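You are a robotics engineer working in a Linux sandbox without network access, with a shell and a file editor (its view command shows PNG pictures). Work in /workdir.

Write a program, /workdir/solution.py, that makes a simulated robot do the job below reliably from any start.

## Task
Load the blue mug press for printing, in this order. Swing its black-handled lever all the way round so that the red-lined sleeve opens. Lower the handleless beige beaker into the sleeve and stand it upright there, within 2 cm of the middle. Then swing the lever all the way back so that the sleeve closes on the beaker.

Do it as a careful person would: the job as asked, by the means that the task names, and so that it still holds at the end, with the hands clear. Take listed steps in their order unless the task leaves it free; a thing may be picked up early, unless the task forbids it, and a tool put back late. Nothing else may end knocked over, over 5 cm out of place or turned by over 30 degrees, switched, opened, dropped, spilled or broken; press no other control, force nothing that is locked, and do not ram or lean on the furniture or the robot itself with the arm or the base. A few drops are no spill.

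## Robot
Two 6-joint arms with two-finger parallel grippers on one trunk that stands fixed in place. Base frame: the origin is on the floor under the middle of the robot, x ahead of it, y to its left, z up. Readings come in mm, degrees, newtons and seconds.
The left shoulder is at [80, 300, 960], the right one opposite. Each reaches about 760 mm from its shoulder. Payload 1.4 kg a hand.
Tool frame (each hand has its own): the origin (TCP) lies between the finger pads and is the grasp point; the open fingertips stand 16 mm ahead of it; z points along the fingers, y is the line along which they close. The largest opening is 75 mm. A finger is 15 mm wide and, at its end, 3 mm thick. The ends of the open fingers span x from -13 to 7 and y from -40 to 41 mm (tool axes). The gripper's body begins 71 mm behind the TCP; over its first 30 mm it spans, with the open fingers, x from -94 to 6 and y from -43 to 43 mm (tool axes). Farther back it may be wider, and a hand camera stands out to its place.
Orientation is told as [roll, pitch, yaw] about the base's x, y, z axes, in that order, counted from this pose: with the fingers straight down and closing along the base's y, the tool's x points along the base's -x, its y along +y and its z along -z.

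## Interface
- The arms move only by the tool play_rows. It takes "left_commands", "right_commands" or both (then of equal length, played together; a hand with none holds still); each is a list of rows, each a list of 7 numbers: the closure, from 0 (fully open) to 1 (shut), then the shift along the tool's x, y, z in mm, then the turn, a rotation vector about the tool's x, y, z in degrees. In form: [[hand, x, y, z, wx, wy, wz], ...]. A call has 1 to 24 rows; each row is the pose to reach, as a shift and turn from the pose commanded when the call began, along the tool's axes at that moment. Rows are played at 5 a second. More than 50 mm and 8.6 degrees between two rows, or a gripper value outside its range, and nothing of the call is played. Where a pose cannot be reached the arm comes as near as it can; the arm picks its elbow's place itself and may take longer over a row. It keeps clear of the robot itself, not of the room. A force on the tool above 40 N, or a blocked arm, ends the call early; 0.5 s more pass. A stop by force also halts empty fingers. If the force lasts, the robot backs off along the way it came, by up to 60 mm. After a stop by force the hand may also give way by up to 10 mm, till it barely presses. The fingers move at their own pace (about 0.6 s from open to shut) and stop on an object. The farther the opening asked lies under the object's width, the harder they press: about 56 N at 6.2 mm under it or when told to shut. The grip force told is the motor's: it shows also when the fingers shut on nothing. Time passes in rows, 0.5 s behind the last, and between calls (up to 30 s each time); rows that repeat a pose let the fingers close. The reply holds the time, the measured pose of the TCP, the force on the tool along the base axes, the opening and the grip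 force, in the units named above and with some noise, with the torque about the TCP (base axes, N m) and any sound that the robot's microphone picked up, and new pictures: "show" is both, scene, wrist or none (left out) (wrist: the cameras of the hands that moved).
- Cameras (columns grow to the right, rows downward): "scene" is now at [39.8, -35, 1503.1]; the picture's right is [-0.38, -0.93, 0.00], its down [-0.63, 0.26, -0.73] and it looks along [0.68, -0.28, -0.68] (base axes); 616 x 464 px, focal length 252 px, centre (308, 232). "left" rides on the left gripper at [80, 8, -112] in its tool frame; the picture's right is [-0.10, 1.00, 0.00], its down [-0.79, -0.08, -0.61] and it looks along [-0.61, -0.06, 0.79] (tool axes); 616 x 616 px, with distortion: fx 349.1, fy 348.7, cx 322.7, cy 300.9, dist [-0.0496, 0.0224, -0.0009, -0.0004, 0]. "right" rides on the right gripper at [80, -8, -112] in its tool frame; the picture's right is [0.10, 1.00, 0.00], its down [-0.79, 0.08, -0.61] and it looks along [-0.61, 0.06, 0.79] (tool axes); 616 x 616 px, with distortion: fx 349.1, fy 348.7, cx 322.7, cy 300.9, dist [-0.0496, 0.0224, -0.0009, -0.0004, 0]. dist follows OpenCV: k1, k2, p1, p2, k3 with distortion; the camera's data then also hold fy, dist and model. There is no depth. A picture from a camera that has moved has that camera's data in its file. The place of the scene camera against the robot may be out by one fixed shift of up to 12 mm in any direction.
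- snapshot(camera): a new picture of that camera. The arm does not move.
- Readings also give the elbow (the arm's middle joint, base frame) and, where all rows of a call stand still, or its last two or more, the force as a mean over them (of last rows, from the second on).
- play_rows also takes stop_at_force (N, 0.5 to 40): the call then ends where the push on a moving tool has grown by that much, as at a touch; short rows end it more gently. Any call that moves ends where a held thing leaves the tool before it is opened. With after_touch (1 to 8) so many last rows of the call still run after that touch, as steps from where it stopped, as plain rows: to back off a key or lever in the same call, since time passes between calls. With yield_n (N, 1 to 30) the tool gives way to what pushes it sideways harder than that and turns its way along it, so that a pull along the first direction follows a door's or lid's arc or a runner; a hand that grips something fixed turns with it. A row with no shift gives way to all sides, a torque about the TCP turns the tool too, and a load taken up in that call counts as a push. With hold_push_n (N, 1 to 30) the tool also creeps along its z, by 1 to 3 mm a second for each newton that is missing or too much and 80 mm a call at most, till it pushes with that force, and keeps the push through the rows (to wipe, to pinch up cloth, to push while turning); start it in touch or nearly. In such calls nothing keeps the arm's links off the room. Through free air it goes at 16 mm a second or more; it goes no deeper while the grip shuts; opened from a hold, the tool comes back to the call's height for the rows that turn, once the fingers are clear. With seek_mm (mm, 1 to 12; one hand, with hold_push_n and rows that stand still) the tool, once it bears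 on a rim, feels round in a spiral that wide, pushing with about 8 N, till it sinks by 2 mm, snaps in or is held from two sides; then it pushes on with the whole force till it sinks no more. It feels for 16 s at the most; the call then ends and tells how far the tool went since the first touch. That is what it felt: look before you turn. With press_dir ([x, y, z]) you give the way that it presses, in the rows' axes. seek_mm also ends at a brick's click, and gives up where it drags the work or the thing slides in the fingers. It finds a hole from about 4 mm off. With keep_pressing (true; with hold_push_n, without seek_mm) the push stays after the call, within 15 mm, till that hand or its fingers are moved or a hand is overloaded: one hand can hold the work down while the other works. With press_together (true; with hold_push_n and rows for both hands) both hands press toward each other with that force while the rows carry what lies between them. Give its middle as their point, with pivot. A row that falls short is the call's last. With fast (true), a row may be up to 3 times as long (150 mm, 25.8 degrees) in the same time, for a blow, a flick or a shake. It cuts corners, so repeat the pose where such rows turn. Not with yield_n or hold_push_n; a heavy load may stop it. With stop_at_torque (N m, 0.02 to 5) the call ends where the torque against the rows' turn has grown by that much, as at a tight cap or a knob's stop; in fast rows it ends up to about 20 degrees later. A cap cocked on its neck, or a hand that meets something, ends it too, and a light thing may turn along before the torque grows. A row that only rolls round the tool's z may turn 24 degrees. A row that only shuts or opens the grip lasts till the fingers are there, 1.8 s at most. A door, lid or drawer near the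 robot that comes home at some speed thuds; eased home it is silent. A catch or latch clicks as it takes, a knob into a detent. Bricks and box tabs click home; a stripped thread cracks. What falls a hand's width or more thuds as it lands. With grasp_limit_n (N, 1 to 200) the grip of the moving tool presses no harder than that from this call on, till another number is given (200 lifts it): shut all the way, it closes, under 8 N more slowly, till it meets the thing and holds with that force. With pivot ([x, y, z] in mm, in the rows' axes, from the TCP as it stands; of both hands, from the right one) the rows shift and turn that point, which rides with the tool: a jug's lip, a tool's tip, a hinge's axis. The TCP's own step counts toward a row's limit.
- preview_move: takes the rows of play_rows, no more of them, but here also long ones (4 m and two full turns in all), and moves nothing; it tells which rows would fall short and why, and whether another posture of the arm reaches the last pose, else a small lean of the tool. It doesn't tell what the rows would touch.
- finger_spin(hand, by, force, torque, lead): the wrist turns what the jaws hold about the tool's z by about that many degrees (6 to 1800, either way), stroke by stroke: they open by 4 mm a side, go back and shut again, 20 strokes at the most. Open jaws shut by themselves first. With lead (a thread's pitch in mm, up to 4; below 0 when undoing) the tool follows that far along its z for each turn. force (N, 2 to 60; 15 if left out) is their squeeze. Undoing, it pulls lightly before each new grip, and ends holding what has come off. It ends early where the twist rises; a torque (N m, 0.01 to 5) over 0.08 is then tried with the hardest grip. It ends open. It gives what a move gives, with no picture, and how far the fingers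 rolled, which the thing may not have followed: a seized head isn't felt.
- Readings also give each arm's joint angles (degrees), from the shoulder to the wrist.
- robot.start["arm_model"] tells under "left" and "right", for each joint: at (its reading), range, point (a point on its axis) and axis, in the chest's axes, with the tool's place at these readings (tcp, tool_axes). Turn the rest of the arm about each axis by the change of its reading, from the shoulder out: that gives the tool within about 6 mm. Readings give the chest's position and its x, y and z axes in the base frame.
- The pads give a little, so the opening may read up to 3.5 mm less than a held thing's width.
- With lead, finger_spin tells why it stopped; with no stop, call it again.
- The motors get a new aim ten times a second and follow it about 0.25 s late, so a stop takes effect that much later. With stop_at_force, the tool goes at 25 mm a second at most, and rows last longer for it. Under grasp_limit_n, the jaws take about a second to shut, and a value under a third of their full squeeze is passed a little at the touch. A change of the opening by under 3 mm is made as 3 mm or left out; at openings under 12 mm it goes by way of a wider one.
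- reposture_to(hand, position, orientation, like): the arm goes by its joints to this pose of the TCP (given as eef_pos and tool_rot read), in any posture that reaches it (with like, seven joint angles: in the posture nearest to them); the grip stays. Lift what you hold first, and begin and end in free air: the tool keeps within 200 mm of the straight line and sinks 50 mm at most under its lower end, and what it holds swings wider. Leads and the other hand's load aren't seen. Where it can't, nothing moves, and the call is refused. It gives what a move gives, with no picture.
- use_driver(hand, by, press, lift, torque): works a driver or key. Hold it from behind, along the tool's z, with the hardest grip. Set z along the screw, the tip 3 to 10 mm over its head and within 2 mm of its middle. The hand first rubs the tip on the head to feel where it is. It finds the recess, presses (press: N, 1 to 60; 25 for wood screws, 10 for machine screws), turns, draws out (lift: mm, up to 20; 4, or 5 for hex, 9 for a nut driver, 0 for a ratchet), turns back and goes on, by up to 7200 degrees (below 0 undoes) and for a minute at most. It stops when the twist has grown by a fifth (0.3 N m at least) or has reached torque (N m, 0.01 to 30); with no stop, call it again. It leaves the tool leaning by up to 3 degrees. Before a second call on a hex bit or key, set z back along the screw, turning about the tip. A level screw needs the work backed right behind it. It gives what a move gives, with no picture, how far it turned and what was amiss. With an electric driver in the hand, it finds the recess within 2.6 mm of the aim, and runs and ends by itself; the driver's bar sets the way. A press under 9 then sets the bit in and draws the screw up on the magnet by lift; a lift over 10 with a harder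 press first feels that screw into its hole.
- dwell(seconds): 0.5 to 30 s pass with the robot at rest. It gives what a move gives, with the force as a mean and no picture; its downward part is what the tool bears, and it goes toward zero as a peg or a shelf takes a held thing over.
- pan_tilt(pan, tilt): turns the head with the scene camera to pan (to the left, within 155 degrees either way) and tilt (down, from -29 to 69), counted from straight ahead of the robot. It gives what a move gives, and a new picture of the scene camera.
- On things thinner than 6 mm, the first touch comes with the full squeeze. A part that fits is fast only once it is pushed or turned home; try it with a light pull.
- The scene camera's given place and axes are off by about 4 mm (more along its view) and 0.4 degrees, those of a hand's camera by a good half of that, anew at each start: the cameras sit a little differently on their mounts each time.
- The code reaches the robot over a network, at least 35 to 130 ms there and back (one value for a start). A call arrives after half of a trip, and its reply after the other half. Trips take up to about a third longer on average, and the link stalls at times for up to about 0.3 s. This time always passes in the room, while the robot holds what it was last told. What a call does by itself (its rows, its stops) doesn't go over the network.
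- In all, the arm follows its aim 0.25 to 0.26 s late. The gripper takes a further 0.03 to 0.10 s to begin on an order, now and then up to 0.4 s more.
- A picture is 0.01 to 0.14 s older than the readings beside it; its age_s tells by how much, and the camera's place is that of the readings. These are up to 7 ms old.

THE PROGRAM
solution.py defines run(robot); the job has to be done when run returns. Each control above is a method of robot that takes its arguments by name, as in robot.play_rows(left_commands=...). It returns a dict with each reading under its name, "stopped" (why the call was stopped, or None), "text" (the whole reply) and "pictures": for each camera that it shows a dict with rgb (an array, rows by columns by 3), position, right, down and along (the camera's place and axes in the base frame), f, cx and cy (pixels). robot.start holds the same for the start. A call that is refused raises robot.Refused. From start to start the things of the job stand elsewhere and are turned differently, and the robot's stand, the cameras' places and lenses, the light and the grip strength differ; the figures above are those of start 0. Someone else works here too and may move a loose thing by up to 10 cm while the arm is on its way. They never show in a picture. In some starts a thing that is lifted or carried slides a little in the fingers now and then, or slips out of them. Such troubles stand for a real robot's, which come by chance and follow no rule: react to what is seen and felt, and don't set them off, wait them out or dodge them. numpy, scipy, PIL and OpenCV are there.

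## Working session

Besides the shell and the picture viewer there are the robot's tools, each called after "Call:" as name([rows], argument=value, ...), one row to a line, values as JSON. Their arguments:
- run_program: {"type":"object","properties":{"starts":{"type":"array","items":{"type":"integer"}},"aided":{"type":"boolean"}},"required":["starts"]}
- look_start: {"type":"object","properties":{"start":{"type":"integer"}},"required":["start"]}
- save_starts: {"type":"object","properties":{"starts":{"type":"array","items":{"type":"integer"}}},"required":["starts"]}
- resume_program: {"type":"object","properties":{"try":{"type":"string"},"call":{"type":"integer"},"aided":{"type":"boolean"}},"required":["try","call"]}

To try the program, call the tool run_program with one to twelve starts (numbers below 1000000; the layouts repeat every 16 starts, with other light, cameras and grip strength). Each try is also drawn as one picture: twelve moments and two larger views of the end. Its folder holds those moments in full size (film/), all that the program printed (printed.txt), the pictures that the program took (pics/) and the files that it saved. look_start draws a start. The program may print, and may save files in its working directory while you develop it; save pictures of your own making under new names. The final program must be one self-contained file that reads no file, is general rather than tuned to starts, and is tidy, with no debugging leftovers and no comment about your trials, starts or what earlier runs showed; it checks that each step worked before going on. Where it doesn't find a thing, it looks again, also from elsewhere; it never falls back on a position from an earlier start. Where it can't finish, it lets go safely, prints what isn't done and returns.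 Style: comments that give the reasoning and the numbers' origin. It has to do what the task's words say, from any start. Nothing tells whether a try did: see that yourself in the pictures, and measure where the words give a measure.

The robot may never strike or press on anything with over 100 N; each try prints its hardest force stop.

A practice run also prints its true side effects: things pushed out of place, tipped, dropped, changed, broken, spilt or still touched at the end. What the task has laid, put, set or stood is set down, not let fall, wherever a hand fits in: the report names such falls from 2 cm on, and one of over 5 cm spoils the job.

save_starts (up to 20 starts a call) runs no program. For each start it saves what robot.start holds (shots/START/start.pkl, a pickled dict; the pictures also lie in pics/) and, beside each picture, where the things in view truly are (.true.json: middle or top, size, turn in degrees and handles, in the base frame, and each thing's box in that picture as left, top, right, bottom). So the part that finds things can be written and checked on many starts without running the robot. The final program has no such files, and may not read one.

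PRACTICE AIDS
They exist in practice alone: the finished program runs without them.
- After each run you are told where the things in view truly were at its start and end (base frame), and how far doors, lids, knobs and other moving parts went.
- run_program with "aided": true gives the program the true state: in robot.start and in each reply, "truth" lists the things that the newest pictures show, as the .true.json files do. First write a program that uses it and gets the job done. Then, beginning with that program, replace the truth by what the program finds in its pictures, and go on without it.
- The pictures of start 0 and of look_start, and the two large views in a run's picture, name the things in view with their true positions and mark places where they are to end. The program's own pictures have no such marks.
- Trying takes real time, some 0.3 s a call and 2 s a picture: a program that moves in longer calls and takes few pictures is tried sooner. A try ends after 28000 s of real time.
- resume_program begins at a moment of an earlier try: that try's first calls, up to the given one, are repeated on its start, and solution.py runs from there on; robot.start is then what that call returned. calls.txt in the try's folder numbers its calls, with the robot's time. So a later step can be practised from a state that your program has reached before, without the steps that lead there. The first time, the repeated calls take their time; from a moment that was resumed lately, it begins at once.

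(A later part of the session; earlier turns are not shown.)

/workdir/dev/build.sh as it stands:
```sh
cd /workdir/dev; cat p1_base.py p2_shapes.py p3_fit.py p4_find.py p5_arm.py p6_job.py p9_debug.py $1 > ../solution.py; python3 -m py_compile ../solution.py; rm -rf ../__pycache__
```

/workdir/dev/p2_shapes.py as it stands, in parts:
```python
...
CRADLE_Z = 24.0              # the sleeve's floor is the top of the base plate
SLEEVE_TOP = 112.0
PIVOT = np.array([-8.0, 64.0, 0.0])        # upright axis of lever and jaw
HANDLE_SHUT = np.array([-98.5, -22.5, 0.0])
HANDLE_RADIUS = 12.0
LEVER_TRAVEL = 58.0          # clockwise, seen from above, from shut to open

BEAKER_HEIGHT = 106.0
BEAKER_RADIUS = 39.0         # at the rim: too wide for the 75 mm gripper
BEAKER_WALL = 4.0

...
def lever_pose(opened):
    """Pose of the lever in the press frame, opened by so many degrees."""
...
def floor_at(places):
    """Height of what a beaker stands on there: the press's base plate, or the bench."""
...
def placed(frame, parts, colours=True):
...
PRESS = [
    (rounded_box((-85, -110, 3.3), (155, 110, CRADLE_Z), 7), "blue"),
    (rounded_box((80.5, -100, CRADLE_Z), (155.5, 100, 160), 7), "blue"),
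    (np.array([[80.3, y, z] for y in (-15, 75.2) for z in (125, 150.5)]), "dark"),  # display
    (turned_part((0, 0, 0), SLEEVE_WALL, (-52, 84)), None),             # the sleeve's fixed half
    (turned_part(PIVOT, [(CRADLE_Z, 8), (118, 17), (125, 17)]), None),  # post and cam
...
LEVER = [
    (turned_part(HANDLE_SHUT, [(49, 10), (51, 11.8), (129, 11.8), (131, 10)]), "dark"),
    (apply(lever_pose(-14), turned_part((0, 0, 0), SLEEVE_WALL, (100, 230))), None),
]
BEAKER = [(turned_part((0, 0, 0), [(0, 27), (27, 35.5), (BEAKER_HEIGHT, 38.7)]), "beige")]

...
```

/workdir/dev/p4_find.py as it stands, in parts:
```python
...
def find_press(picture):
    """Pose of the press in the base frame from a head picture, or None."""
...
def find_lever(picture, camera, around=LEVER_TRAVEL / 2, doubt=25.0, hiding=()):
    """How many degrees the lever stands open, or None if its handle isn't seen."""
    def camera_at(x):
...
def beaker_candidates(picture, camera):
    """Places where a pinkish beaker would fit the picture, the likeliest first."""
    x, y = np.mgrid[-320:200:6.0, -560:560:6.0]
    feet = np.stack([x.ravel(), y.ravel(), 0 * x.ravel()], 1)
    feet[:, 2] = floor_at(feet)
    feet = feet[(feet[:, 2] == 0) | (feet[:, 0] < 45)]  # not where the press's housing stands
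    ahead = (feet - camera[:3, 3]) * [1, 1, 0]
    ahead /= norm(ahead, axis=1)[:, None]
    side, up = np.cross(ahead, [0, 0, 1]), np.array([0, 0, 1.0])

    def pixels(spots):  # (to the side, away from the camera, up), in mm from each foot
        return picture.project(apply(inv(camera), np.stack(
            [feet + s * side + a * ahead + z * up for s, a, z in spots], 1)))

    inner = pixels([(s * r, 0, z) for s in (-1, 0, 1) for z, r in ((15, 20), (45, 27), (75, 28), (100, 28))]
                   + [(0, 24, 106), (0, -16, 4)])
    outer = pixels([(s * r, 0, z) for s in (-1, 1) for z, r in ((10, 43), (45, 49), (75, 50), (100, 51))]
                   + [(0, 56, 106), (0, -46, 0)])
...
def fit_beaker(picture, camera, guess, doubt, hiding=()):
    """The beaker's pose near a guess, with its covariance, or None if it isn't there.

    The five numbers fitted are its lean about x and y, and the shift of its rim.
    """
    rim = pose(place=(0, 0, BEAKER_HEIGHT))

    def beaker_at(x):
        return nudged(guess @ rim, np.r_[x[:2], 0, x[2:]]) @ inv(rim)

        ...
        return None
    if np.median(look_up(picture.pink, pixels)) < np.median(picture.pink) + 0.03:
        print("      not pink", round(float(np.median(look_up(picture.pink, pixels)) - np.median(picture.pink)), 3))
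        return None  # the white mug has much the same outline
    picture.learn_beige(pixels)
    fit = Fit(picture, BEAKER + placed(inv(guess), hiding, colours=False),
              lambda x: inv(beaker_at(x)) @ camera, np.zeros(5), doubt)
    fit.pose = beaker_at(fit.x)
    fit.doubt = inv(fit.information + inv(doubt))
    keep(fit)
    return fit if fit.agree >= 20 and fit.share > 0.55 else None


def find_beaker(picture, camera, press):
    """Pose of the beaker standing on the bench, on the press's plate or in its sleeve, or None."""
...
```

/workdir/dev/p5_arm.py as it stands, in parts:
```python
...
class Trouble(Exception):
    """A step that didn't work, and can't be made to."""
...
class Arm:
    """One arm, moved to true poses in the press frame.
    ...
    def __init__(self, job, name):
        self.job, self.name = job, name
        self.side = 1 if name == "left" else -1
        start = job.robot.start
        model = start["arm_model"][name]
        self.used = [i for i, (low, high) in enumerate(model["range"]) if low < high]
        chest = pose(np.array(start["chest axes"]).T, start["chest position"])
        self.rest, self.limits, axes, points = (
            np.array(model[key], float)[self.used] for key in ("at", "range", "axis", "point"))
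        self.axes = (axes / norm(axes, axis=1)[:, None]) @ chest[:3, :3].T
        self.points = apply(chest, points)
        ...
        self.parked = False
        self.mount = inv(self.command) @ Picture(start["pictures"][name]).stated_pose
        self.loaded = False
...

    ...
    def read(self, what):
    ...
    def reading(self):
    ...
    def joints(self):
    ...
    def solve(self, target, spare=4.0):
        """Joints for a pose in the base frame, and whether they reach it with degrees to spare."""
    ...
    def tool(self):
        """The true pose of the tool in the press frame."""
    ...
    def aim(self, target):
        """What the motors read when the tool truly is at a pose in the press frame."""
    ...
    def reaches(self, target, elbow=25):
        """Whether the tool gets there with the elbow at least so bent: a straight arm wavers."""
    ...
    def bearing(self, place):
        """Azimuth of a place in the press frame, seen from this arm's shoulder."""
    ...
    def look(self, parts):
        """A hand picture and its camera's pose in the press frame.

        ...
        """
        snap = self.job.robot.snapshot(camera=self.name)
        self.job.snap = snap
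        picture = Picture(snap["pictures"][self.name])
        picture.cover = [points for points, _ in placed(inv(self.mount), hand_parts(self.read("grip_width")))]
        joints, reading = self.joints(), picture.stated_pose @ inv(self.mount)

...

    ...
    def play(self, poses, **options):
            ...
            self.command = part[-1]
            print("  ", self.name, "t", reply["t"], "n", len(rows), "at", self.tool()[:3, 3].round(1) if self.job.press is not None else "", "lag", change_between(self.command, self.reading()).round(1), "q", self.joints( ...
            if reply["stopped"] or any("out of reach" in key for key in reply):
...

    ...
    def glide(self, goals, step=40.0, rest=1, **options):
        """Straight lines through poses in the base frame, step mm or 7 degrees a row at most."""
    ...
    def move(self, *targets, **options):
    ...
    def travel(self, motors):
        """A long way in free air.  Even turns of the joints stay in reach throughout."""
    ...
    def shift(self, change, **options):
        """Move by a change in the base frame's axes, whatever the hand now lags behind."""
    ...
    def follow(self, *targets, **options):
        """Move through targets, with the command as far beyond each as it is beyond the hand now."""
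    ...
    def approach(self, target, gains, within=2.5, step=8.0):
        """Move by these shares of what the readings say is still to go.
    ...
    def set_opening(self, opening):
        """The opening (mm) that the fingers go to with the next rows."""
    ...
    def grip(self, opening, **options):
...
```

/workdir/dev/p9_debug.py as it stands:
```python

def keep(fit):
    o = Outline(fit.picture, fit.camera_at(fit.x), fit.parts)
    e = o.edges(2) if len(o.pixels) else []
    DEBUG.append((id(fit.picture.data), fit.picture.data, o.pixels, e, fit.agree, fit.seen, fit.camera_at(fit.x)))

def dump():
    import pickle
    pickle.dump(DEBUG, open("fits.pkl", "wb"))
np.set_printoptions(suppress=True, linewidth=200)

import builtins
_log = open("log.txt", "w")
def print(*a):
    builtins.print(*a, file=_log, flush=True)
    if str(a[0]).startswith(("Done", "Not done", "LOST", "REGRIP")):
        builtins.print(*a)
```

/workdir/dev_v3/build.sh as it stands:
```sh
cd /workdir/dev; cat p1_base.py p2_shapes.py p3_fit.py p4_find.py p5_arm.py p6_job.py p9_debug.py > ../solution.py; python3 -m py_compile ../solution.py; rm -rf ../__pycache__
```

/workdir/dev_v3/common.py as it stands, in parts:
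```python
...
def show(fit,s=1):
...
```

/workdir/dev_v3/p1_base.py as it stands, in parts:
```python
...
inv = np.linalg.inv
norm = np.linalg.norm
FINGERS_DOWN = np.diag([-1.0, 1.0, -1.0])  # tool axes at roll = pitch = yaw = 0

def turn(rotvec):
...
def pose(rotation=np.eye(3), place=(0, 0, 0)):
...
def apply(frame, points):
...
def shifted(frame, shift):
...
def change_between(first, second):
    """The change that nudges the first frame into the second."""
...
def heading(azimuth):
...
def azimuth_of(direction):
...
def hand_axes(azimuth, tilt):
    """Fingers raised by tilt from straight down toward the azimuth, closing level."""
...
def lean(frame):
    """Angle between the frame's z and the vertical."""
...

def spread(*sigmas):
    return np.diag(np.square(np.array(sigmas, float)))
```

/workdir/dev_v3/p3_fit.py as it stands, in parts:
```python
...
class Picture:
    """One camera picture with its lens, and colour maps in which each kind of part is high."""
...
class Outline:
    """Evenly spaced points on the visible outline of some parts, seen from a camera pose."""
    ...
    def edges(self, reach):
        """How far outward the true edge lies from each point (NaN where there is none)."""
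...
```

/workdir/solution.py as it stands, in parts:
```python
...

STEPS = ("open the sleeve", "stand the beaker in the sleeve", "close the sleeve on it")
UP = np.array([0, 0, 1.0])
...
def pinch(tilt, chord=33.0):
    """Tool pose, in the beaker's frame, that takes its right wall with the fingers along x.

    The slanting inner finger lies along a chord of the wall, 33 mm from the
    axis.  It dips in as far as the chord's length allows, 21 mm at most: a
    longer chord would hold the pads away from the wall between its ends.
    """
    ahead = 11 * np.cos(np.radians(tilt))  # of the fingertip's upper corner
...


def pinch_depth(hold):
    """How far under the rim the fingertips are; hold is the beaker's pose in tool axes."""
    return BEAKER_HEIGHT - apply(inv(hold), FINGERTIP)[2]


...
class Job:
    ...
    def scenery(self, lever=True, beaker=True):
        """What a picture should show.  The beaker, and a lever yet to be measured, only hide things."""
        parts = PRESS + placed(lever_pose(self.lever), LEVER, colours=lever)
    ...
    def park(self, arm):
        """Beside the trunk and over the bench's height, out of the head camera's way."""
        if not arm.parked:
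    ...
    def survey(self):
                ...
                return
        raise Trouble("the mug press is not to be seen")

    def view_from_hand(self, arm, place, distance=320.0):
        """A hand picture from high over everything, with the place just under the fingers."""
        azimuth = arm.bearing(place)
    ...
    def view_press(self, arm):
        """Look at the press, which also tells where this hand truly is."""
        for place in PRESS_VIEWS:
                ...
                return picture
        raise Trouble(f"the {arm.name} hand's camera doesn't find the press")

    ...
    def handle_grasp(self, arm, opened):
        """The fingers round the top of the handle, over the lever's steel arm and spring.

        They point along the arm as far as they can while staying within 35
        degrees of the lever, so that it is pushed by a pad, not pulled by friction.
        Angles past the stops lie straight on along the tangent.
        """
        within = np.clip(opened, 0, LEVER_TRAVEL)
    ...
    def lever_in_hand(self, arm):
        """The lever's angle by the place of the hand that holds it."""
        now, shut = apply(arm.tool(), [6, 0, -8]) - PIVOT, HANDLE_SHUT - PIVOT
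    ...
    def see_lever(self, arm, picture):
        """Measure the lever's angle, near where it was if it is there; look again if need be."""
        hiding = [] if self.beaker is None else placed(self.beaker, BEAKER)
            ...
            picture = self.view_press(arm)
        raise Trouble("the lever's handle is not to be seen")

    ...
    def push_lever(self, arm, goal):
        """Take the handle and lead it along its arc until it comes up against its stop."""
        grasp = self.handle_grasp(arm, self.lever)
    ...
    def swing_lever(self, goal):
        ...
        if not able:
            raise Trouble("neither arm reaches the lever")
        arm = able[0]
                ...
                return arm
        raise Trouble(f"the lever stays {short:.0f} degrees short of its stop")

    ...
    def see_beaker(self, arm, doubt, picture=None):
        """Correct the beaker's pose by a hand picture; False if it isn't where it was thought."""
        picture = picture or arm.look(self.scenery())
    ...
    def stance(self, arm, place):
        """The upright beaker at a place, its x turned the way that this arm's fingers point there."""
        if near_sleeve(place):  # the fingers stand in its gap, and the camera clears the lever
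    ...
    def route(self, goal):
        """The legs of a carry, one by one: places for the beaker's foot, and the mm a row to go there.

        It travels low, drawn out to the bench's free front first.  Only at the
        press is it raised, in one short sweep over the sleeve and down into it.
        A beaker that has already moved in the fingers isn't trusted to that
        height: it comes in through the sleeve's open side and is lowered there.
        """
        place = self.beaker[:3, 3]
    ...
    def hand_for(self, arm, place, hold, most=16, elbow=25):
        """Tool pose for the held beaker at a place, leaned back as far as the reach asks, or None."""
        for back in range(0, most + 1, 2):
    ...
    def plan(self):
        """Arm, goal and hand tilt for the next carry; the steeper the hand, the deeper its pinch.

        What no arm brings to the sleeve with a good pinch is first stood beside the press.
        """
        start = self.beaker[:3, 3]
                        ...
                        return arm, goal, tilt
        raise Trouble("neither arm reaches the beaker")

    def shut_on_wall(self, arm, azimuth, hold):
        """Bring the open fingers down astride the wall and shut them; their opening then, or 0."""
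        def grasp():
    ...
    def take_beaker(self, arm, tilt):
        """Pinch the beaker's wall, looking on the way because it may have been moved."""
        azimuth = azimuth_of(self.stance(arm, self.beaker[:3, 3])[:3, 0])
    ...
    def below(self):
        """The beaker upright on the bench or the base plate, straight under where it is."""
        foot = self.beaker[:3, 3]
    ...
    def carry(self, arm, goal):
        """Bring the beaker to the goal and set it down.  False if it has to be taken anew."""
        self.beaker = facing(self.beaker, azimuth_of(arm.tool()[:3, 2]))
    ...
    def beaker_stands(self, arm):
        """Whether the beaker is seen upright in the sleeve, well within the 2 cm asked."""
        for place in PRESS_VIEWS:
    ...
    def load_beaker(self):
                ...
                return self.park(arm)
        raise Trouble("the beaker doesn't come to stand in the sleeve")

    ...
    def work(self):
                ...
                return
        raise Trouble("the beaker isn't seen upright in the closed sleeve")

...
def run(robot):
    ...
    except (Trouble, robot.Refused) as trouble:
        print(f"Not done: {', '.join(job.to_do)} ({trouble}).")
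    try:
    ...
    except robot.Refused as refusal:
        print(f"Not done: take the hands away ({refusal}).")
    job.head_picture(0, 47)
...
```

```bash
cd /workdir; rm -rf dev_v4; cp -r dev dev_v4; cd dev
cat > p0_head.py <<'EOF'
"""Load the mug press: open its sleeve, stand the beaker in it, and close it again.

The cameras give no depth and the hands are not where the motors read them, so
every pose comes from fitting known outlines to pictures: the press is the
landmark for the hands, and lever and beaker are measured against the hand that
takes them.  The beaker is wider than the gripper opens and is carried by its wall.
"""
EOF
cat > p6_job.py <<'EOF'

# ---------------------------------------------------------------------------
# The job
# ---------------------------------------------------------------------------

STEPS = ("open the sleeve", "stand the beaker in the sleeve", "close the sleeve on it")

# Places for the beaker's foot, in the press frame.  It ends 1 mm behind the
# sleeve's middle: 5 mm clear of the fixed half, and near enough to it that the
# closing jaw doesn't tip it on the way there.
IN_SLEEVE = np.array([1.0, 0.0, CRADLE_Z])
OVER_SLEEVE = np.array([-25.0, -8.0, SLEEVE_TOP + 8])  # the open halves are both 17 mm off
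BESIDE_PRESS = np.array([-100.0, -160.0, 0.0])         # by the base plate's free front corner

# Where a hand's camera is aimed to see plate, sleeve and handle; each from a different side.
PRESS_VIEWS = np.array([[-25.0, 15, 70], [-25, -25, 90], [-45, 45, 80]])

LOW = 24.0   # carrying height: clear of the bench, and a beaker that slips lands standing
SAG = 14.0   # the loaded hand has to be asked this much higher
FINGERTIP = np.array([6.0, 0.0, 16.0])  # its lower corner, in tool axes
ON_HANDLE = np.array([6.0, 0.0, -8.0])  # the point of the pads that takes the handle


def upright(place, azimuth):
    return pose(turn([0, 0, azimuth]), place)


def at_height(place, height):
    return np.r_[place[:2], height]


def near_sleeve(place):
    """Whether a beaker there stands between the sleeve's open halves."""
    return norm(place[:2] - OVER_SLEEVE[:2]) < 90


def facing(frame, azimuth):
    """The same round beaker, its frame spun about its axis so that x points along the azimuth."""
    side = np.cross(frame[:3, 2], heading(azimuth))
    side /= norm(side)
    return pose(np.c_[np.cross(side, frame[:3, 2]), side, frame[:3, 2]], frame[:3, 3])


def pinch(tilt, chord=33.0):
    """Tool pose, in the beaker's frame, that takes its right wall with the fingers along x.

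    The slanting inner finger lies along a chord of the wall, 33 mm from the
    axis.  It dips in as far as the chord's length allows, 21 mm at most: a
    longer chord would hold the pads away from the wall between its ends.
    """
    ahead = 11 * np.cos(np.radians(tilt))  # of the fingertip's upper corner
    dip = min(21.0, (chord - ahead) / np.tan(np.radians(tilt)))
    behind = dip * np.tan(np.radians(tilt))
    axes = hand_axes(0, tilt)
    return pose(axes, [(behind - ahead) / 2, -33, BEAKER_HEIGHT - dip] - axes @ FINGERTIP)


def pinch_depth(hold):
    """How far under the rim the fingertips are; hold is the beaker's pose in tool axes."""
    return BEAKER_HEIGHT - apply(inv(hold), FINGERTIP)[2]


class Job:
    def __init__(self, robot):
        self.robot, self.reply = robot, robot.start
        self.press = None      # its pose in the base frame
        self.lever = 0.0       # degrees open
        self.beaker = None     # pose of its foot in the press frame
        self.slippery = False  # whether it has ever moved in the fingers
        self.to_do = STEPS
        self.left, self.right = self.arms = Arm(self, "left"), Arm(self, "right")

    # Looking ----------------------------------------------------------------

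    def scenery(self, lever=True, beaker=True):
        """What a picture should show.  The beaker, and a lever yet to be measured, only hide things."""
        parts = PRESS + placed(lever_pose(self.lever), LEVER, colours=lever)
        if beaker and self.beaker is not None:
            parts += placed(self.beaker, BEAKER, colours=False)
        return parts

    def park(self, arm):
        """Beside the trunk and over the bench's height, out of the head camera's way."""
        if not arm.parked:
            arm.travel(pose(hand_axes(10 * arm.side, 35), (320, 370 * arm.side, 1100)))
        arm.parked = True

    def head_picture(self, pan, tilt):
        self.reply = self.robot.pan_tilt(pan=pan, tilt=tilt)
        return Picture(self.reply["pictures"]["scene"])

    def survey(self):
        """Find the press with the head, looking round if it isn't straight ahead."""
        for arm in self.arms:  # the hands begin low, close to the bench's edge
            arm.glide([shifted(arm.command, (-50, 0, up)) for up in (40, 130)], rest=0)
            self.park(arm)
        for pan, tilt in ((0, 47), (15, 42), (-20, 42), (45, 40), (-50, 40)):
            picture = self.head_picture(pan, tilt)
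            self.press = find_press(picture)
            if self.press is not None:
                camera = inv(self.press) @ picture.stated_pose
                self.lever = find_lever(picture, camera) or 0.0
                self.beaker = find_beaker(picture, camera, self.scenery())
                return
        raise Trouble("the mug press is not to be seen")

    def view_from_hand(self, arm, place, distance=320.0):
        """A hand picture from high over everything, with the place just under the fingers."""
        azimuth = arm.bearing(place)
        for tilt in range(36, 80, 3):  # as steep as the arm reaches
            axes = hand_axes(azimuth, tilt)
            sight = axes @ [-0.25, 0, 0.97]  # passes 45 mm from the fingertips
            view = pose(axes, place - distance * sight - axes @ arm.mount[:3, 3])
            if arm.reaches(view):
                break
        arm.travel(arm.aim(view))
        return arm.look(self.scenery())

    def view_press(self, arm):
        """Look at the press, which also tells where this hand truly is."""
        for place in PRESS_VIEWS:
            picture = self.view_from_hand(arm, place)
            if picture.located:
                return picture
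        raise Trouble(f"the {arm.name} hand's camera doesn't find the press")

    # The lever --------------------------------------------------------------

    def handle_grasp(self, arm, opened):
        """The fingers round the top of the handle, over the lever's steel arm and spring.

        They point along the robot's arm as far as they can while staying within
        35 degrees of the lever, so that it is pushed by a pad, not pulled by
        friction.  Angles past the stops lie straight on along the tangent.
        """
        within = np.clip(opened, 0, LEVER_TRAVEL)
        handle = apply(lever_pose(within), HANDLE_SHUT)
        inward = azimuth_of(PIVOT - handle)
        axes = hand_axes(inward + np.clip(arm.bearing(handle) - inward, -35, 35), 65)
        handle += np.radians(opened - within) * np.cross(handle - PIVOT, UP)
        return pose(axes, at_height(handle, HANDLE_TOP - 14) - axes @ ON_HANDLE)

    def before_handle(self, arm):
        """65 mm back from the grasp and 15 mm over it, where the camera sees the whole handle."""
        return self.handle_grasp(arm, self.lever) @ pose(place=(-15, 0, -65))

    def lever_in_hand(self, arm):
        """The lever's angle by the place of the hand that holds it."""
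        now, shut = apply(arm.tool(), ON_HANDLE) - PIVOT, HANDLE_SHUT - PIVOT
        return np.degrees(np.arctan2(np.cross(now, shut)[2], now[:2] @ shut[:2]))

    def see_lever(self, arm, picture):
        """Measure the lever's angle, near where it was if it is there; look again if need be."""
        hiding = [] if self.beaker is None else placed(self.beaker, BEAKER)
        for place in (*PRESS_VIEWS, None):
            for around, doubt in ((self.lever, 4), (LEVER_TRAVEL / 2, 25)):
                opened = find_lever(picture, picture.camera, around, doubt, hiding)
                if opened is not None:
                    self.lever = opened
                    return
            if place is not None:
                picture = self.view_from_hand(arm, place)
        raise Trouble("the lever's handle is not to be seen")

    def face_handle(self, arm):
        """Stand before the handle with open fingers, and measure the lever from there."""
        arm.set_opening(AROUND_HANDLE)
        arm.move(self.before_handle(arm), step=25)
        self.see_lever(arm, arm.look(self.scenery(lever=False)))

    def push_lever(self, arm, goal):
        """Take the handle and lead it along its arc until it comes up against its stop."""
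        grasp = self.handle_grasp(arm, self.lever)
        arm.move(self.before_handle(arm), grasp, step=15)
        arm.approach(grasp, (0.8, 0.8), within=4)
        # A light grip lets the round handle turn between the pads.
        if arm.grip(0, grasp_limit_n=15) > HANDLE_RADIUS:
            way = np.sign(goal - self.lever)
            arc = np.linspace(self.lever, goal + 3 * way, int(abs(goal - self.lever) / 3) + 2)
            free = arm.move(*(self.handle_grasp(arm, angle) for angle in arc[1:]), step=10)
            # The soft arm trails by 4 to 8 degrees and the jaw's spring takes about
            # 10 N, so lead on until the lever stands still under 16 N.
            for past in range(8, 25, 4) if free else ():
                before = self.lever_in_hand(arm)
                if not arm.move(self.handle_grasp(arm, goal + past * way), step=10):
                    break
                stands = way * (self.lever_in_hand(arm) - before) < 1
                if stands and past >= 12 and norm(arm.read("wrist_force")[:2]) > 16:
                    break
            # Ease off, or the hand would spring on when the fingers open.
            arm.move(self.handle_grasp(arm, self.lever_in_hand(arm) + 1.5 * way), step=10)
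            self.lever = np.clip(self.lever_in_hand(arm), 0, LEVER_TRAVEL)
        arm.grip(AROUND_HANDLE)

    def swing_lever(self, goal):
        """Swing the lever to the stop at that angle, and see that it is there; the arm that did it."""
        way = 1 if goal else -1
        able = [arm for past in (24, 16, 8) for arm in self.arms
                if all(arm.reaches(self.handle_grasp(arm, angle))
                       for angle in (0, LEVER_TRAVEL / 2, LEVER_TRAVEL, goal + past * way))]
        if not able:
            raise Trouble("neither arm reaches the lever")
        arm = able[0]
        self.see_lever(arm, self.view_press(arm))
        self.face_handle(arm)
        for _ in range(4):
            before = self.lever
            self.push_lever(arm, goal)
            self.face_handle(arm)
            # The pictures are good to about a degree; where they say a little
            # more, a second push that moves nothing shows that it is the stop.
            short = abs(self.lever - goal)
            if short < 1.5 or (short < 3.5 and abs(self.lever - before) < 1):
                return arm
        raise Trouble(f"the lever stays {short:.0f} degrees short of its stop")

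    # Finding the beaker and planning its way --------------------------------

    def locate_beaker(self):
        """Find the beaker afresh: with the head, then from either side with a hand."""
        self.beaker = None
        for arm in self.arms:
            self.park(arm)
        ahead = azimuth_of(self.press[:3, 3])
        for pan, tilt in ((ahead - 12, 47), (ahead - 28, 52), (ahead + 15, 45)):
            picture = self.head_picture(round(pan), tilt)
            self.beaker = find_beaker(picture, inv(self.press) @ picture.stated_pose, self.scenery())
            if self.beaker is not None:
                return
        for arm in (self.right, self.left):
            self.view_press(arm)
            picture = self.view_from_hand(arm, np.array([-50.0, 200 * arm.side, 60]), 360)
            self.beaker = find_beaker(picture, picture.camera, self.scenery())
            self.park(arm)
            if self.beaker is not None:
                return
        raise Trouble("the beaker is nowhere seen standing")

    def see_beaker(self, arm, doubt, picture=None):
        """Correct the beaker's pose by a hand picture; False if it isn't where it was thought."""
        picture = picture or arm.look(self.scenery())
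        fit = fit_beaker(picture, picture.camera, self.beaker, doubt, self.scenery(beaker=False))
        if fit:  # what is measured well is its pose against the hand
            self.beaker = arm.tool() @ arm.mount @ inv(picture.camera) @ fit.pose
        return fit is not None

    def stance(self, arm, place):
        """The upright beaker at a place, its x turned the way that this arm's fingers point there."""
        if near_sleeve(place):  # the fingers stand in its gap, and the camera clears the lever
            return upright(place, np.clip(arm.bearing(place), -10, 10))
        return upright(place, arm.bearing(place) - 13)  # a hand at the right wall reaches farthest so

    def route(self, goal):
        """The legs of a carry, one by one: places for the beaker's foot, and the mm a row to go there.

        It travels low, drawn out to the bench's free front first.  Only at the
        press is it raised, in one short sweep over the sleeve and down into it.
        A beaker that has already moved in the fingers isn't trusted to that
        height: it comes in through the sleeve's open side and is lowered there.
        """
        place = self.beaker[:3, 3]
        yield [place + (LOW + SAG) * UP], 8  # here the arm takes up the load
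        if goal is BESIDE_PRESS or place[1] < BESIDE_PRESS[1] - 20:
            yield [np.array([min(place[0], -60), place[1], LOW]), at_height(BESIDE_PRESS, LOW)], 15
            place = BESIDE_PRESS
        if goal is BESIDE_PRESS:
            return
        away = at_height(place - OVER_SLEEVE, 0)
        # Seen from OVER_SLEEVE, the gap between the open halves lies from 225 to 265 degrees.
        gate = OVER_SLEEVE + min(100, norm(away)) * heading(np.clip(azimuth_of(away) % 360, 225, 265))
        inside = at_height(0.7 * OVER_SLEEVE, CRADLE_Z + 18)
        if norm(away) < 40:  # it stands in the sleeve already
            pass
        elif place[1] > 20:  # the open lever is in between
            yield [at_height(point, HANDLE_TOP + LOW) for point in (place, OVER_SLEEVE)] + [inside], 28
        elif self.slippery:
            yield [at_height(point, CRADLE_Z + LOW + 4) for point in (place, gate, OVER_SLEEVE)], 20
        else:
            yield [at_height(place, 75), gate, OVER_SLEEVE, inside], 28
        yield [IN_SLEEVE + 14 * UP], 8

    def hand_for(self, arm, place, hold, most=16, elbow=25):
        """Tool pose for the held beaker at a place, leaned back as far as the reach asks, or None."""
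        for back in range(0, most + 1, 2):
            hand = self.stance(arm, place) @ pose(turn([0, -back, 0])) @ inv(hold)
            if arm.reaches(shifted(hand, SAG * UP), elbow):
                return hand
        return None

    def plan(self):
        """Arm, goal and hand tilt for the next carry; the steeper the hand, the deeper its pinch.

        What no arm brings to the sleeve with a good pinch is first stood beside the press.
        """
        start = self.beaker[:3, 3]
        choices = [(IN_SLEEVE, range(48, 63, 2)), (IN_SLEEVE, range(64, 75, 2))]
        if norm(start - BESIDE_PRESS) > 30 and start[1] < 20:
            choices.insert(1, (BESIDE_PRESS, range(48, 75, 2)))
        for goal, tilts in choices:
            # (place, lean allowed, least bend of the elbow): the beaker is taken and
            # put down upright, with a well bent arm; on the way it may lean.
            needs = [(goal + 14 * UP, 0, 46), (start, 0, 42)]
            needs += [(place, 10, 25) for places, _ in self.route(goal) for place in places]
            for tilt in tilts:
                for arm in (self.right, self.left):
                    if all(self.hand_for(arm, place, inv(pinch(tilt)), most, elbow) is not None
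                           for place, most, elbow in needs):
                        return arm, goal, tilt
        raise Trouble("neither arm reaches the beaker")

    # Handling the beaker ----------------------------------------------------

    def shut_on_wall(self, arm, azimuth, grasp):
        """Bring the open fingers down astride the wall and shut them; their opening then, or 0."""
        def hand():
            return facing(self.beaker, azimuth) @ grasp

        arm.approach(shifted(hand(), UP), (0.5, 0.6, 0.7, 0.8, 0.8, 0.8))
        if not self.see_beaker(arm, spread(1.5, 1.5, 4, 4, 3)):
            return 0.0
        if norm(hand()[:3, 3] - arm.tool()[:3, 3]) > (AROUND_WALL - BEAKER_WALL) / 2:
            return 0.0  # the wall isn't between the fingers
        arm.approach(hand(), (0.8, 0.8))
        return arm.grip(0, grasp_limit_n=200)

    def take_beaker(self, arm, tilt):
        """Pinch the beaker's wall, looking on the way because it may have been moved."""
        azimuth = azimuth_of(self.stance(arm, self.beaker[:3, 3])[:3, 0])
        shallow = pinch(tilt, chord=21)

        def over(higher, back=0.0, turned=0.0):
            hand = facing(self.beaker, azimuth + turned) @ shallow
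            return shifted(hand, higher * UP - back * heading(azimuth))

        arm.set_opening(AROUND_WALL)
        arm.travel(arm.aim(over(55, back=60)))
        if not self.see_beaker(arm, spread(1.5, 1.5, 8, 8, 5)):
            return False
        arm.move(over(26), step=20)
        if not self.see_beaker(arm, spread(1.5, 1.5, 4, 4, 3)):
            return False
        arm.approach(over(26), (0.8, 0.8), within=6)
        # A first, shallow pinch turns the beaker until its wall lies flat between
        # the pads.  Fingers that stay wider apart than the wall is thick are
        # wedged on it and would creep; they lie flat a little farther round.
        width = self.shut_on_wall(arm, azimuth, shallow)
        for farther in () if near_sleeve(self.beaker[:3, 3]) else (27, 15):
            if width < BEAKER_WALL + 2 or not arm.reaches(over(0, turned=farther)):
                break
            azimuth += farther
            arm.grip(AROUND_WALL)
            arm.approach(over(0), (1,))
            width = self.shut_on_wall(arm, azimuth, shallow)
        arm.grip(AROUND_WALL)
        if self.see_beaker(arm, spread(1.5, 1.5, 6, 6, 3)):
            arm.loaded = self.shut_on_wall(arm, azimuth, pinch(tilt)) > EMPTY
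        return arm.loaded

    def still_holds(self, arm, hold):
        """Whether the fingers still feel the wall; if so, see how the beaker now sits in them."""
        self.beaker = arm.tool() @ hold
        if arm.read("grip_width") <= EMPTY:
            self.slippery = True
            return False
        picture = arm.look(self.scenery())
        if not self.see_beaker(arm, spread(3, 3, 3, 3, 3), picture):
            self.see_beaker(arm, spread(10, 10, 8, 8, 8), picture)
        # Taking up the weight changes the pinch's depth by 3 mm at most; more is a slide.
        self.slippery |= pinch_depth(hold) - pinch_depth(inv(arm.tool()) @ self.beaker) > 3.5
        return True

    def below(self):
        """The beaker upright on the bench or the base plate, straight under where it is."""
        foot = self.beaker[:3, 3]
        return upright(at_height(foot, floor_at(foot)), azimuth_of(self.beaker[:3, 0]))

    def set_down(self, arm, target):
        """Lower the beaker in small steps, steering it to the target, until it no longer sinks.

        The force reading is mostly friction, so the touch is told by the hand's height.
        """
        hold = inv(arm.tool()) @ self.beaker
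        heights = [self.beaker[2, 3] - target[2, 3]]
        for _ in range(30):
            above = heights[-1]
            steer = 0.5 * change_between(arm.tool(), target @ inv(hold)) * (above > 5)
            arm.shift(np.r_[np.clip(steer[:3], -1, 1), np.clip(steer[3:5], -4, 4), -3 if above < 20 else -6])
            self.beaker = arm.tool() @ hold
            heights.append(self.beaker[2, 3] - target[2, 3])
            if arm.read("grip_width") <= EMPTY:
                return False
            if len(heights) > 3 and heights[-4] - heights[-1] < 2 and above < 14:
                return True
        return False

    def carry(self, arm, goal):
        """Bring the beaker to the goal and set it down.  False if it has to be taken anew."""
        self.beaker = facing(self.beaker, azimuth_of(arm.tool()[:3, 2]))
        for places, step in self.route(goal):
            hold = inv(arm.tool()) @ self.beaker
            hands = [self.hand_for(arm, place, hold) for place in places]
            # What has slid to the last 9 mm of the fingers is taken afresh before it goes to the press.
            entering = near_sleeve(places[-1]) and not near_sleeve(self.beaker[:3, 3])
            if any(hand is None for hand in hands) or (entering and self.slippery and pinch_depth(hold) < 9):
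                self.set_down(arm, self.below())
                return False
            arm.follow(*hands, step=step)
            if not self.still_holds(arm, hold):
                return False
        return self.set_down(arm, self.stance(arm, goal))

    def let_go(self, arm):
        """Open the fingers a little and draw them out of the beaker, as straight up as the arm reaches."""
        arm.grip(22)
        back = -heading(azimuth_of(arm.command[:3, 2]))
        for drawn in (0, 15, 30, 45):
            risen = shifted(arm.command, 28 * UP + drawn * back)  # 7 mm more than the deepest pinch
            if arm.solve(risen)[1]:
                break
        arm.glide([risen, shifted(risen, 30 * UP + 35 * back)], step=10)

    def beaker_stands(self, arm):
        """Whether the beaker is seen upright in the sleeve, well within the 2 cm asked."""
        for place in PRESS_VIEWS:
            self.beaker = pose(place=IN_SLEEVE)
            picture = self.view_from_hand(arm, place)
            if picture.located and self.see_beaker(arm, spread(2, 2, 5, 5, 2), picture):
                return norm(self.beaker[:2, 3]) < 14 and lean(self.beaker) < 8
        return False

    def load_beaker(self):
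        """Take and carry the beaker; anew whenever it was moved, slipped or had to be put down."""
        for _ in range(10):
            self.locate_beaker()
            arm, goal, tilt = self.plan()
            if not arm.measured:
                self.view_press(arm)
            put_down = self.take_beaker(arm, tilt) and self.carry(arm, goal)
            self.let_go(arm)
            if put_down and goal is IN_SLEEVE and self.beaker_stands(arm):
                self.park(arm)
                return
        raise Trouble("the beaker doesn't come to stand in the sleeve")

    # The whole --------------------------------------------------------------

    def work(self):
        """The three steps; once more if the closed sleeve doesn't hold the beaker as asked."""
        self.survey()
        for _ in range(2):
            self.to_do = STEPS
            self.swing_lever(LEVER_TRAVEL)
            self.to_do = STEPS[1:]
            self.load_beaker()
            self.to_do = STEPS[2:]
            arm = self.swing_lever(0.0)
            if self.beaker_stands(arm):
                return
        self.to_do = STEPS[1:]
        raise Trouble("the beaker isn't seen upright in the closed sleeve")

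    def withdraw(self):
        """Put down or let go of what a hand still holds, and take both hands away."""
        for arm in self.arms:
            if arm.loaded:
                self.set_down(arm, self.below())
            if arm.closure == 1:
                self.let_go(arm)
            self.park(arm)


def run(robot):
    job = Job(robot)
    try:
        job.work()
        print(f"Done: the beaker stands in the closed sleeve, {norm(job.beaker[:2, 3]):.0f} mm from its middle.")
    except (Trouble, robot.Refused) as trouble:
        print(f"Not done: {', '.join(job.to_do)} ({trouble}).")
    try:
        job.withdraw()
    except robot.Refused as refusal:
        print(f"Not done: take the hands away ({refusal}).")
EOF
python3 - <<'EOF'
import re
s=open('p6_job.py').read()
s=s.replace('''ON_HANDLE = np.array([6.0, 0.0, -8.0])  # the point of the pads that takes the handle
''','''ON_HANDLE = np.array([6.0, 0.0, -8.0])  # the point of the pads that takes the handle

# Openings of the fingers.  On the way in, 12 to 14 mm stay free on either side.
AROUND_HANDLE = 52.0
AROUND_WALL = 28.0
EMPTY = 1.0  # they read 0 on nothing, and 2 to 3 on the wall because the pads give
''')
open('p6_job.py','w').write(s)
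s=open('p1_base.py').read()
s=s.replace('''FINGERS_DOWN =''','''UP = np.array([0.0, 0.0, 1.0])
FINGERS_DOWN =''')
s=s.replace('''def spread(*sigmas):
''','''def spread(*sigmas):
    """Covariance of independent errors."""
''')
open('p1_base.py','w').write(s)
s=open('p2_shapes.py').read()
s=s.replace('''HANDLE_RADIUS = 12.0
''','''HANDLE_RADIUS = 12.0
HANDLE_TOP = 131.0
''').replace('(131, 10)','(HANDLE_TOP, 10)')
s=s.replace('''BEAKER_RADIUS = 39.0         # at the rim: too wide for the 75 mm gripper
''','''BEAKER_RADIUS = 38.7         # at the rim: too wide for the 75 mm gripper
''').replace('(BEAKER_HEIGHT, 38.7)','(BEAKER_HEIGHT, BEAKER_RADIUS)')
open('p2_shapes.py','w').write(s)
s=open('p4_find.py').read()
s=re.sub(r'\n *print\("      not pink".*','',s)
s=s.replace('''    fit.doubt = inv(fit.information + inv(doubt))
    keep(fit)
''','')
s=s.replace('''"""The beaker's pose near a guess, with its covariance, or None if it isn't there.''','''"""The fit of the beaker near a guess, with its pose, or None if it isn't there.''')
s=s.replace('''    side, up = np.cross(ahead, [0, 0, 1]), np.array([0, 0, 1.0])
''','''    side = np.cross(ahead, UP)
''').replace('z * up for','z * UP for')
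open('p4_find.py','w').write(s)
s=open('p5_arm.py').read()
s=re.sub(r'\n *print\(.*','',s)
s=s.replace('''            keep(fit)
''','')
s=s.replace('''        snap = self.job.robot.snapshot(camera=self.name)
        self.job.snap = snap
        picture = Picture(snap["pictures"][self.name])
''','''        picture = Picture(self.job.robot.snapshot(camera=self.name)["pictures"][self.name])
''')
open('p5_arm.py','w').write(s)
open('p9_debug.py','w').write('''

# practice only: logging by wrapping
import builtins, pickle
np.set_printoptions(suppress=True, linewidth=200)
_log = open("log.txt", "w")
DEBUG = []
_last = {}
def print(*a):
    builtins.print(*a, file=_log, flush=True)
    if str(a[0]).startswith(("Done", "Not done", "LOST", "SLID")):
        builtins.print(*a)
def _wrap(cls, name, after):
    f = getattr(cls, name)
    def g(self, *a, **k):
        r = f(self, *a, **k)
        after(self, r, *a, **k)
        return r
    setattr(cls, name, g)
def _truth():
    for t in _last.get("truth", []):
        if "beaker" in t["name"] or "clamp" in t["name"]:
            print("      TRUE", t["name"], t["centre"], t.get("tilt"), t.get("now"))
def _fit(fit, r, *a):
    _last["fit"] = fit
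    if len(fit.x) != 1:
        o = Outline(fit.picture, fit.camera_at(fit.x), fit.parts)
        DEBUG.append((id(fit.picture.data), fit.picture.data, o.pixels, o.edges(2) if len(o.pixels) else [], fit.agree, fit.seen, fit.camera_at(fit.x)))
_wrap(Fit, "__init__", _fit)
def _played(self, r, poses, **k):
    reply = self.job.reply
    print("  ", self.name, "t", reply["t"], "n", len(poses), "at", self.tool()[:3, 3].round(1) if self.job.press is not None else "", "lag", change_between(poses[-1], self.reading()).round(1), "q", self.joints(), "F", self.read("wrist_force"), "w", self.read("grip_width"), self.read("gripper_force"), reply["stopped"] or "", [(k, v) for k, v in reply.items() if "reach" in k or "sound" in k or "heard" in k] or "")
_wrap(Arm, "play", _played)
def _looked(self, p, parts):
    f = _last["fit"]
    print(f"   look {self.name} {f.agree}/{f.seen} err", f.x.round(1), "new", (f.x - f.mean).round(1), "sd", np.sqrt(np.diag(f.covariance)).round(1), p.located)
_wrap(Arm, "look", _looked)
_wrap(Job, "see_lever", lambda s, r, *a: (print("lever seen", round(s.lever, 1)), _truth()))
_wrap(Job, "locate_beaker", lambda s, r: print("beaker at", s.beaker[:3, 3].round(1)))
_wrap(Job, "plan", lambda s, r: (_last.update(tilt=r[2]), print("PLAN", r[0].name, r[1], r[2])))
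_wrap(Job, "see_beaker", lambda s, r, *a: (print("   beaker", _last["fit"].agree, _last["fit"].seen, "foot", s.beaker[:3, 3].round(1), "lean", lean(s.beaker).round(1)) if r else print("   beaker not seen", _last["fit"].agree, _last["fit"].seen), _truth()))
_wrap(Job, "shut_on_wall", lambda s, r, *a: print("   width", r))
_wrap(Job, "still_holds", lambda s, r, arm, hold: print("   hold", change_between(pinch(_last["tilt"]), inv(s.beaker) @ arm.tool()).round(1), s.slippery) if r else print("LOST"))
_wrap(Job, "set_down", lambda s, r, *a: print("   set down", r, s.beaker[:3, 3].round(1)))
_wrap(Job, "beaker_stands", lambda s, r, *a: print("stands", r))
class _Spy:
    def __init__(self, robot):
        self._robot = robot
    def __getattr__(self, name):
        f = getattr(self._robot, name)
        if name not in ("snapshot", "pan_tilt"):
            return f
        def g(**k):
            r = f(**k)
            _last["truth"] = r.get("truth", [])
            return r
        return g
_run = run
def run(robot):
    try:
        _run(_Spy(robot))
    finally:
        pickle.dump(DEBUG, open("fits.pkl", "wb"))
''')
open('build.sh','w').write('cd /workdir/dev; cat p0_head.py p1_base.py p2_shapes.py p3_fit.py p4_find.py p5_arm.py p6_job.py "$@" > ../solution.py; python3 -m py_compile ../solution.py; rm -rf ../__pycache__\n')
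EOF
sh build.sh; grep -n "print\|DEBUG\|keep(\|truth\|snap\b" ../solution.py; wc -l ../solution.py; awk 'length>110{print FILENAME": "FNR": "length}' ../solution.py; python3 -m pyflakes ../solution.py 2>&1 | head; sh build.sh p9_debug.py
```

```text
493:DEBUG = []
1226:        print(f"Done: the beaker stands in the closed sleeve, {norm(job.beaker[:2, 3]):.0f} mm from its middle.")
1228:        print(f"Not done: {', '.join(job.to_do)} ({trouble}).")
1232:        print(f"Not done: take the hands away ({refusal}).")
1232 ../solution.py
../solution.py: 401: 111
../solution.py: 601: 111
../solution.py: 604: 111
../solution.py: 648: 114
../solution.py: 662: 115
../solution.py: 698: 115
../solution.py: 1226: 113
python3.13: No module named pyflakes
```

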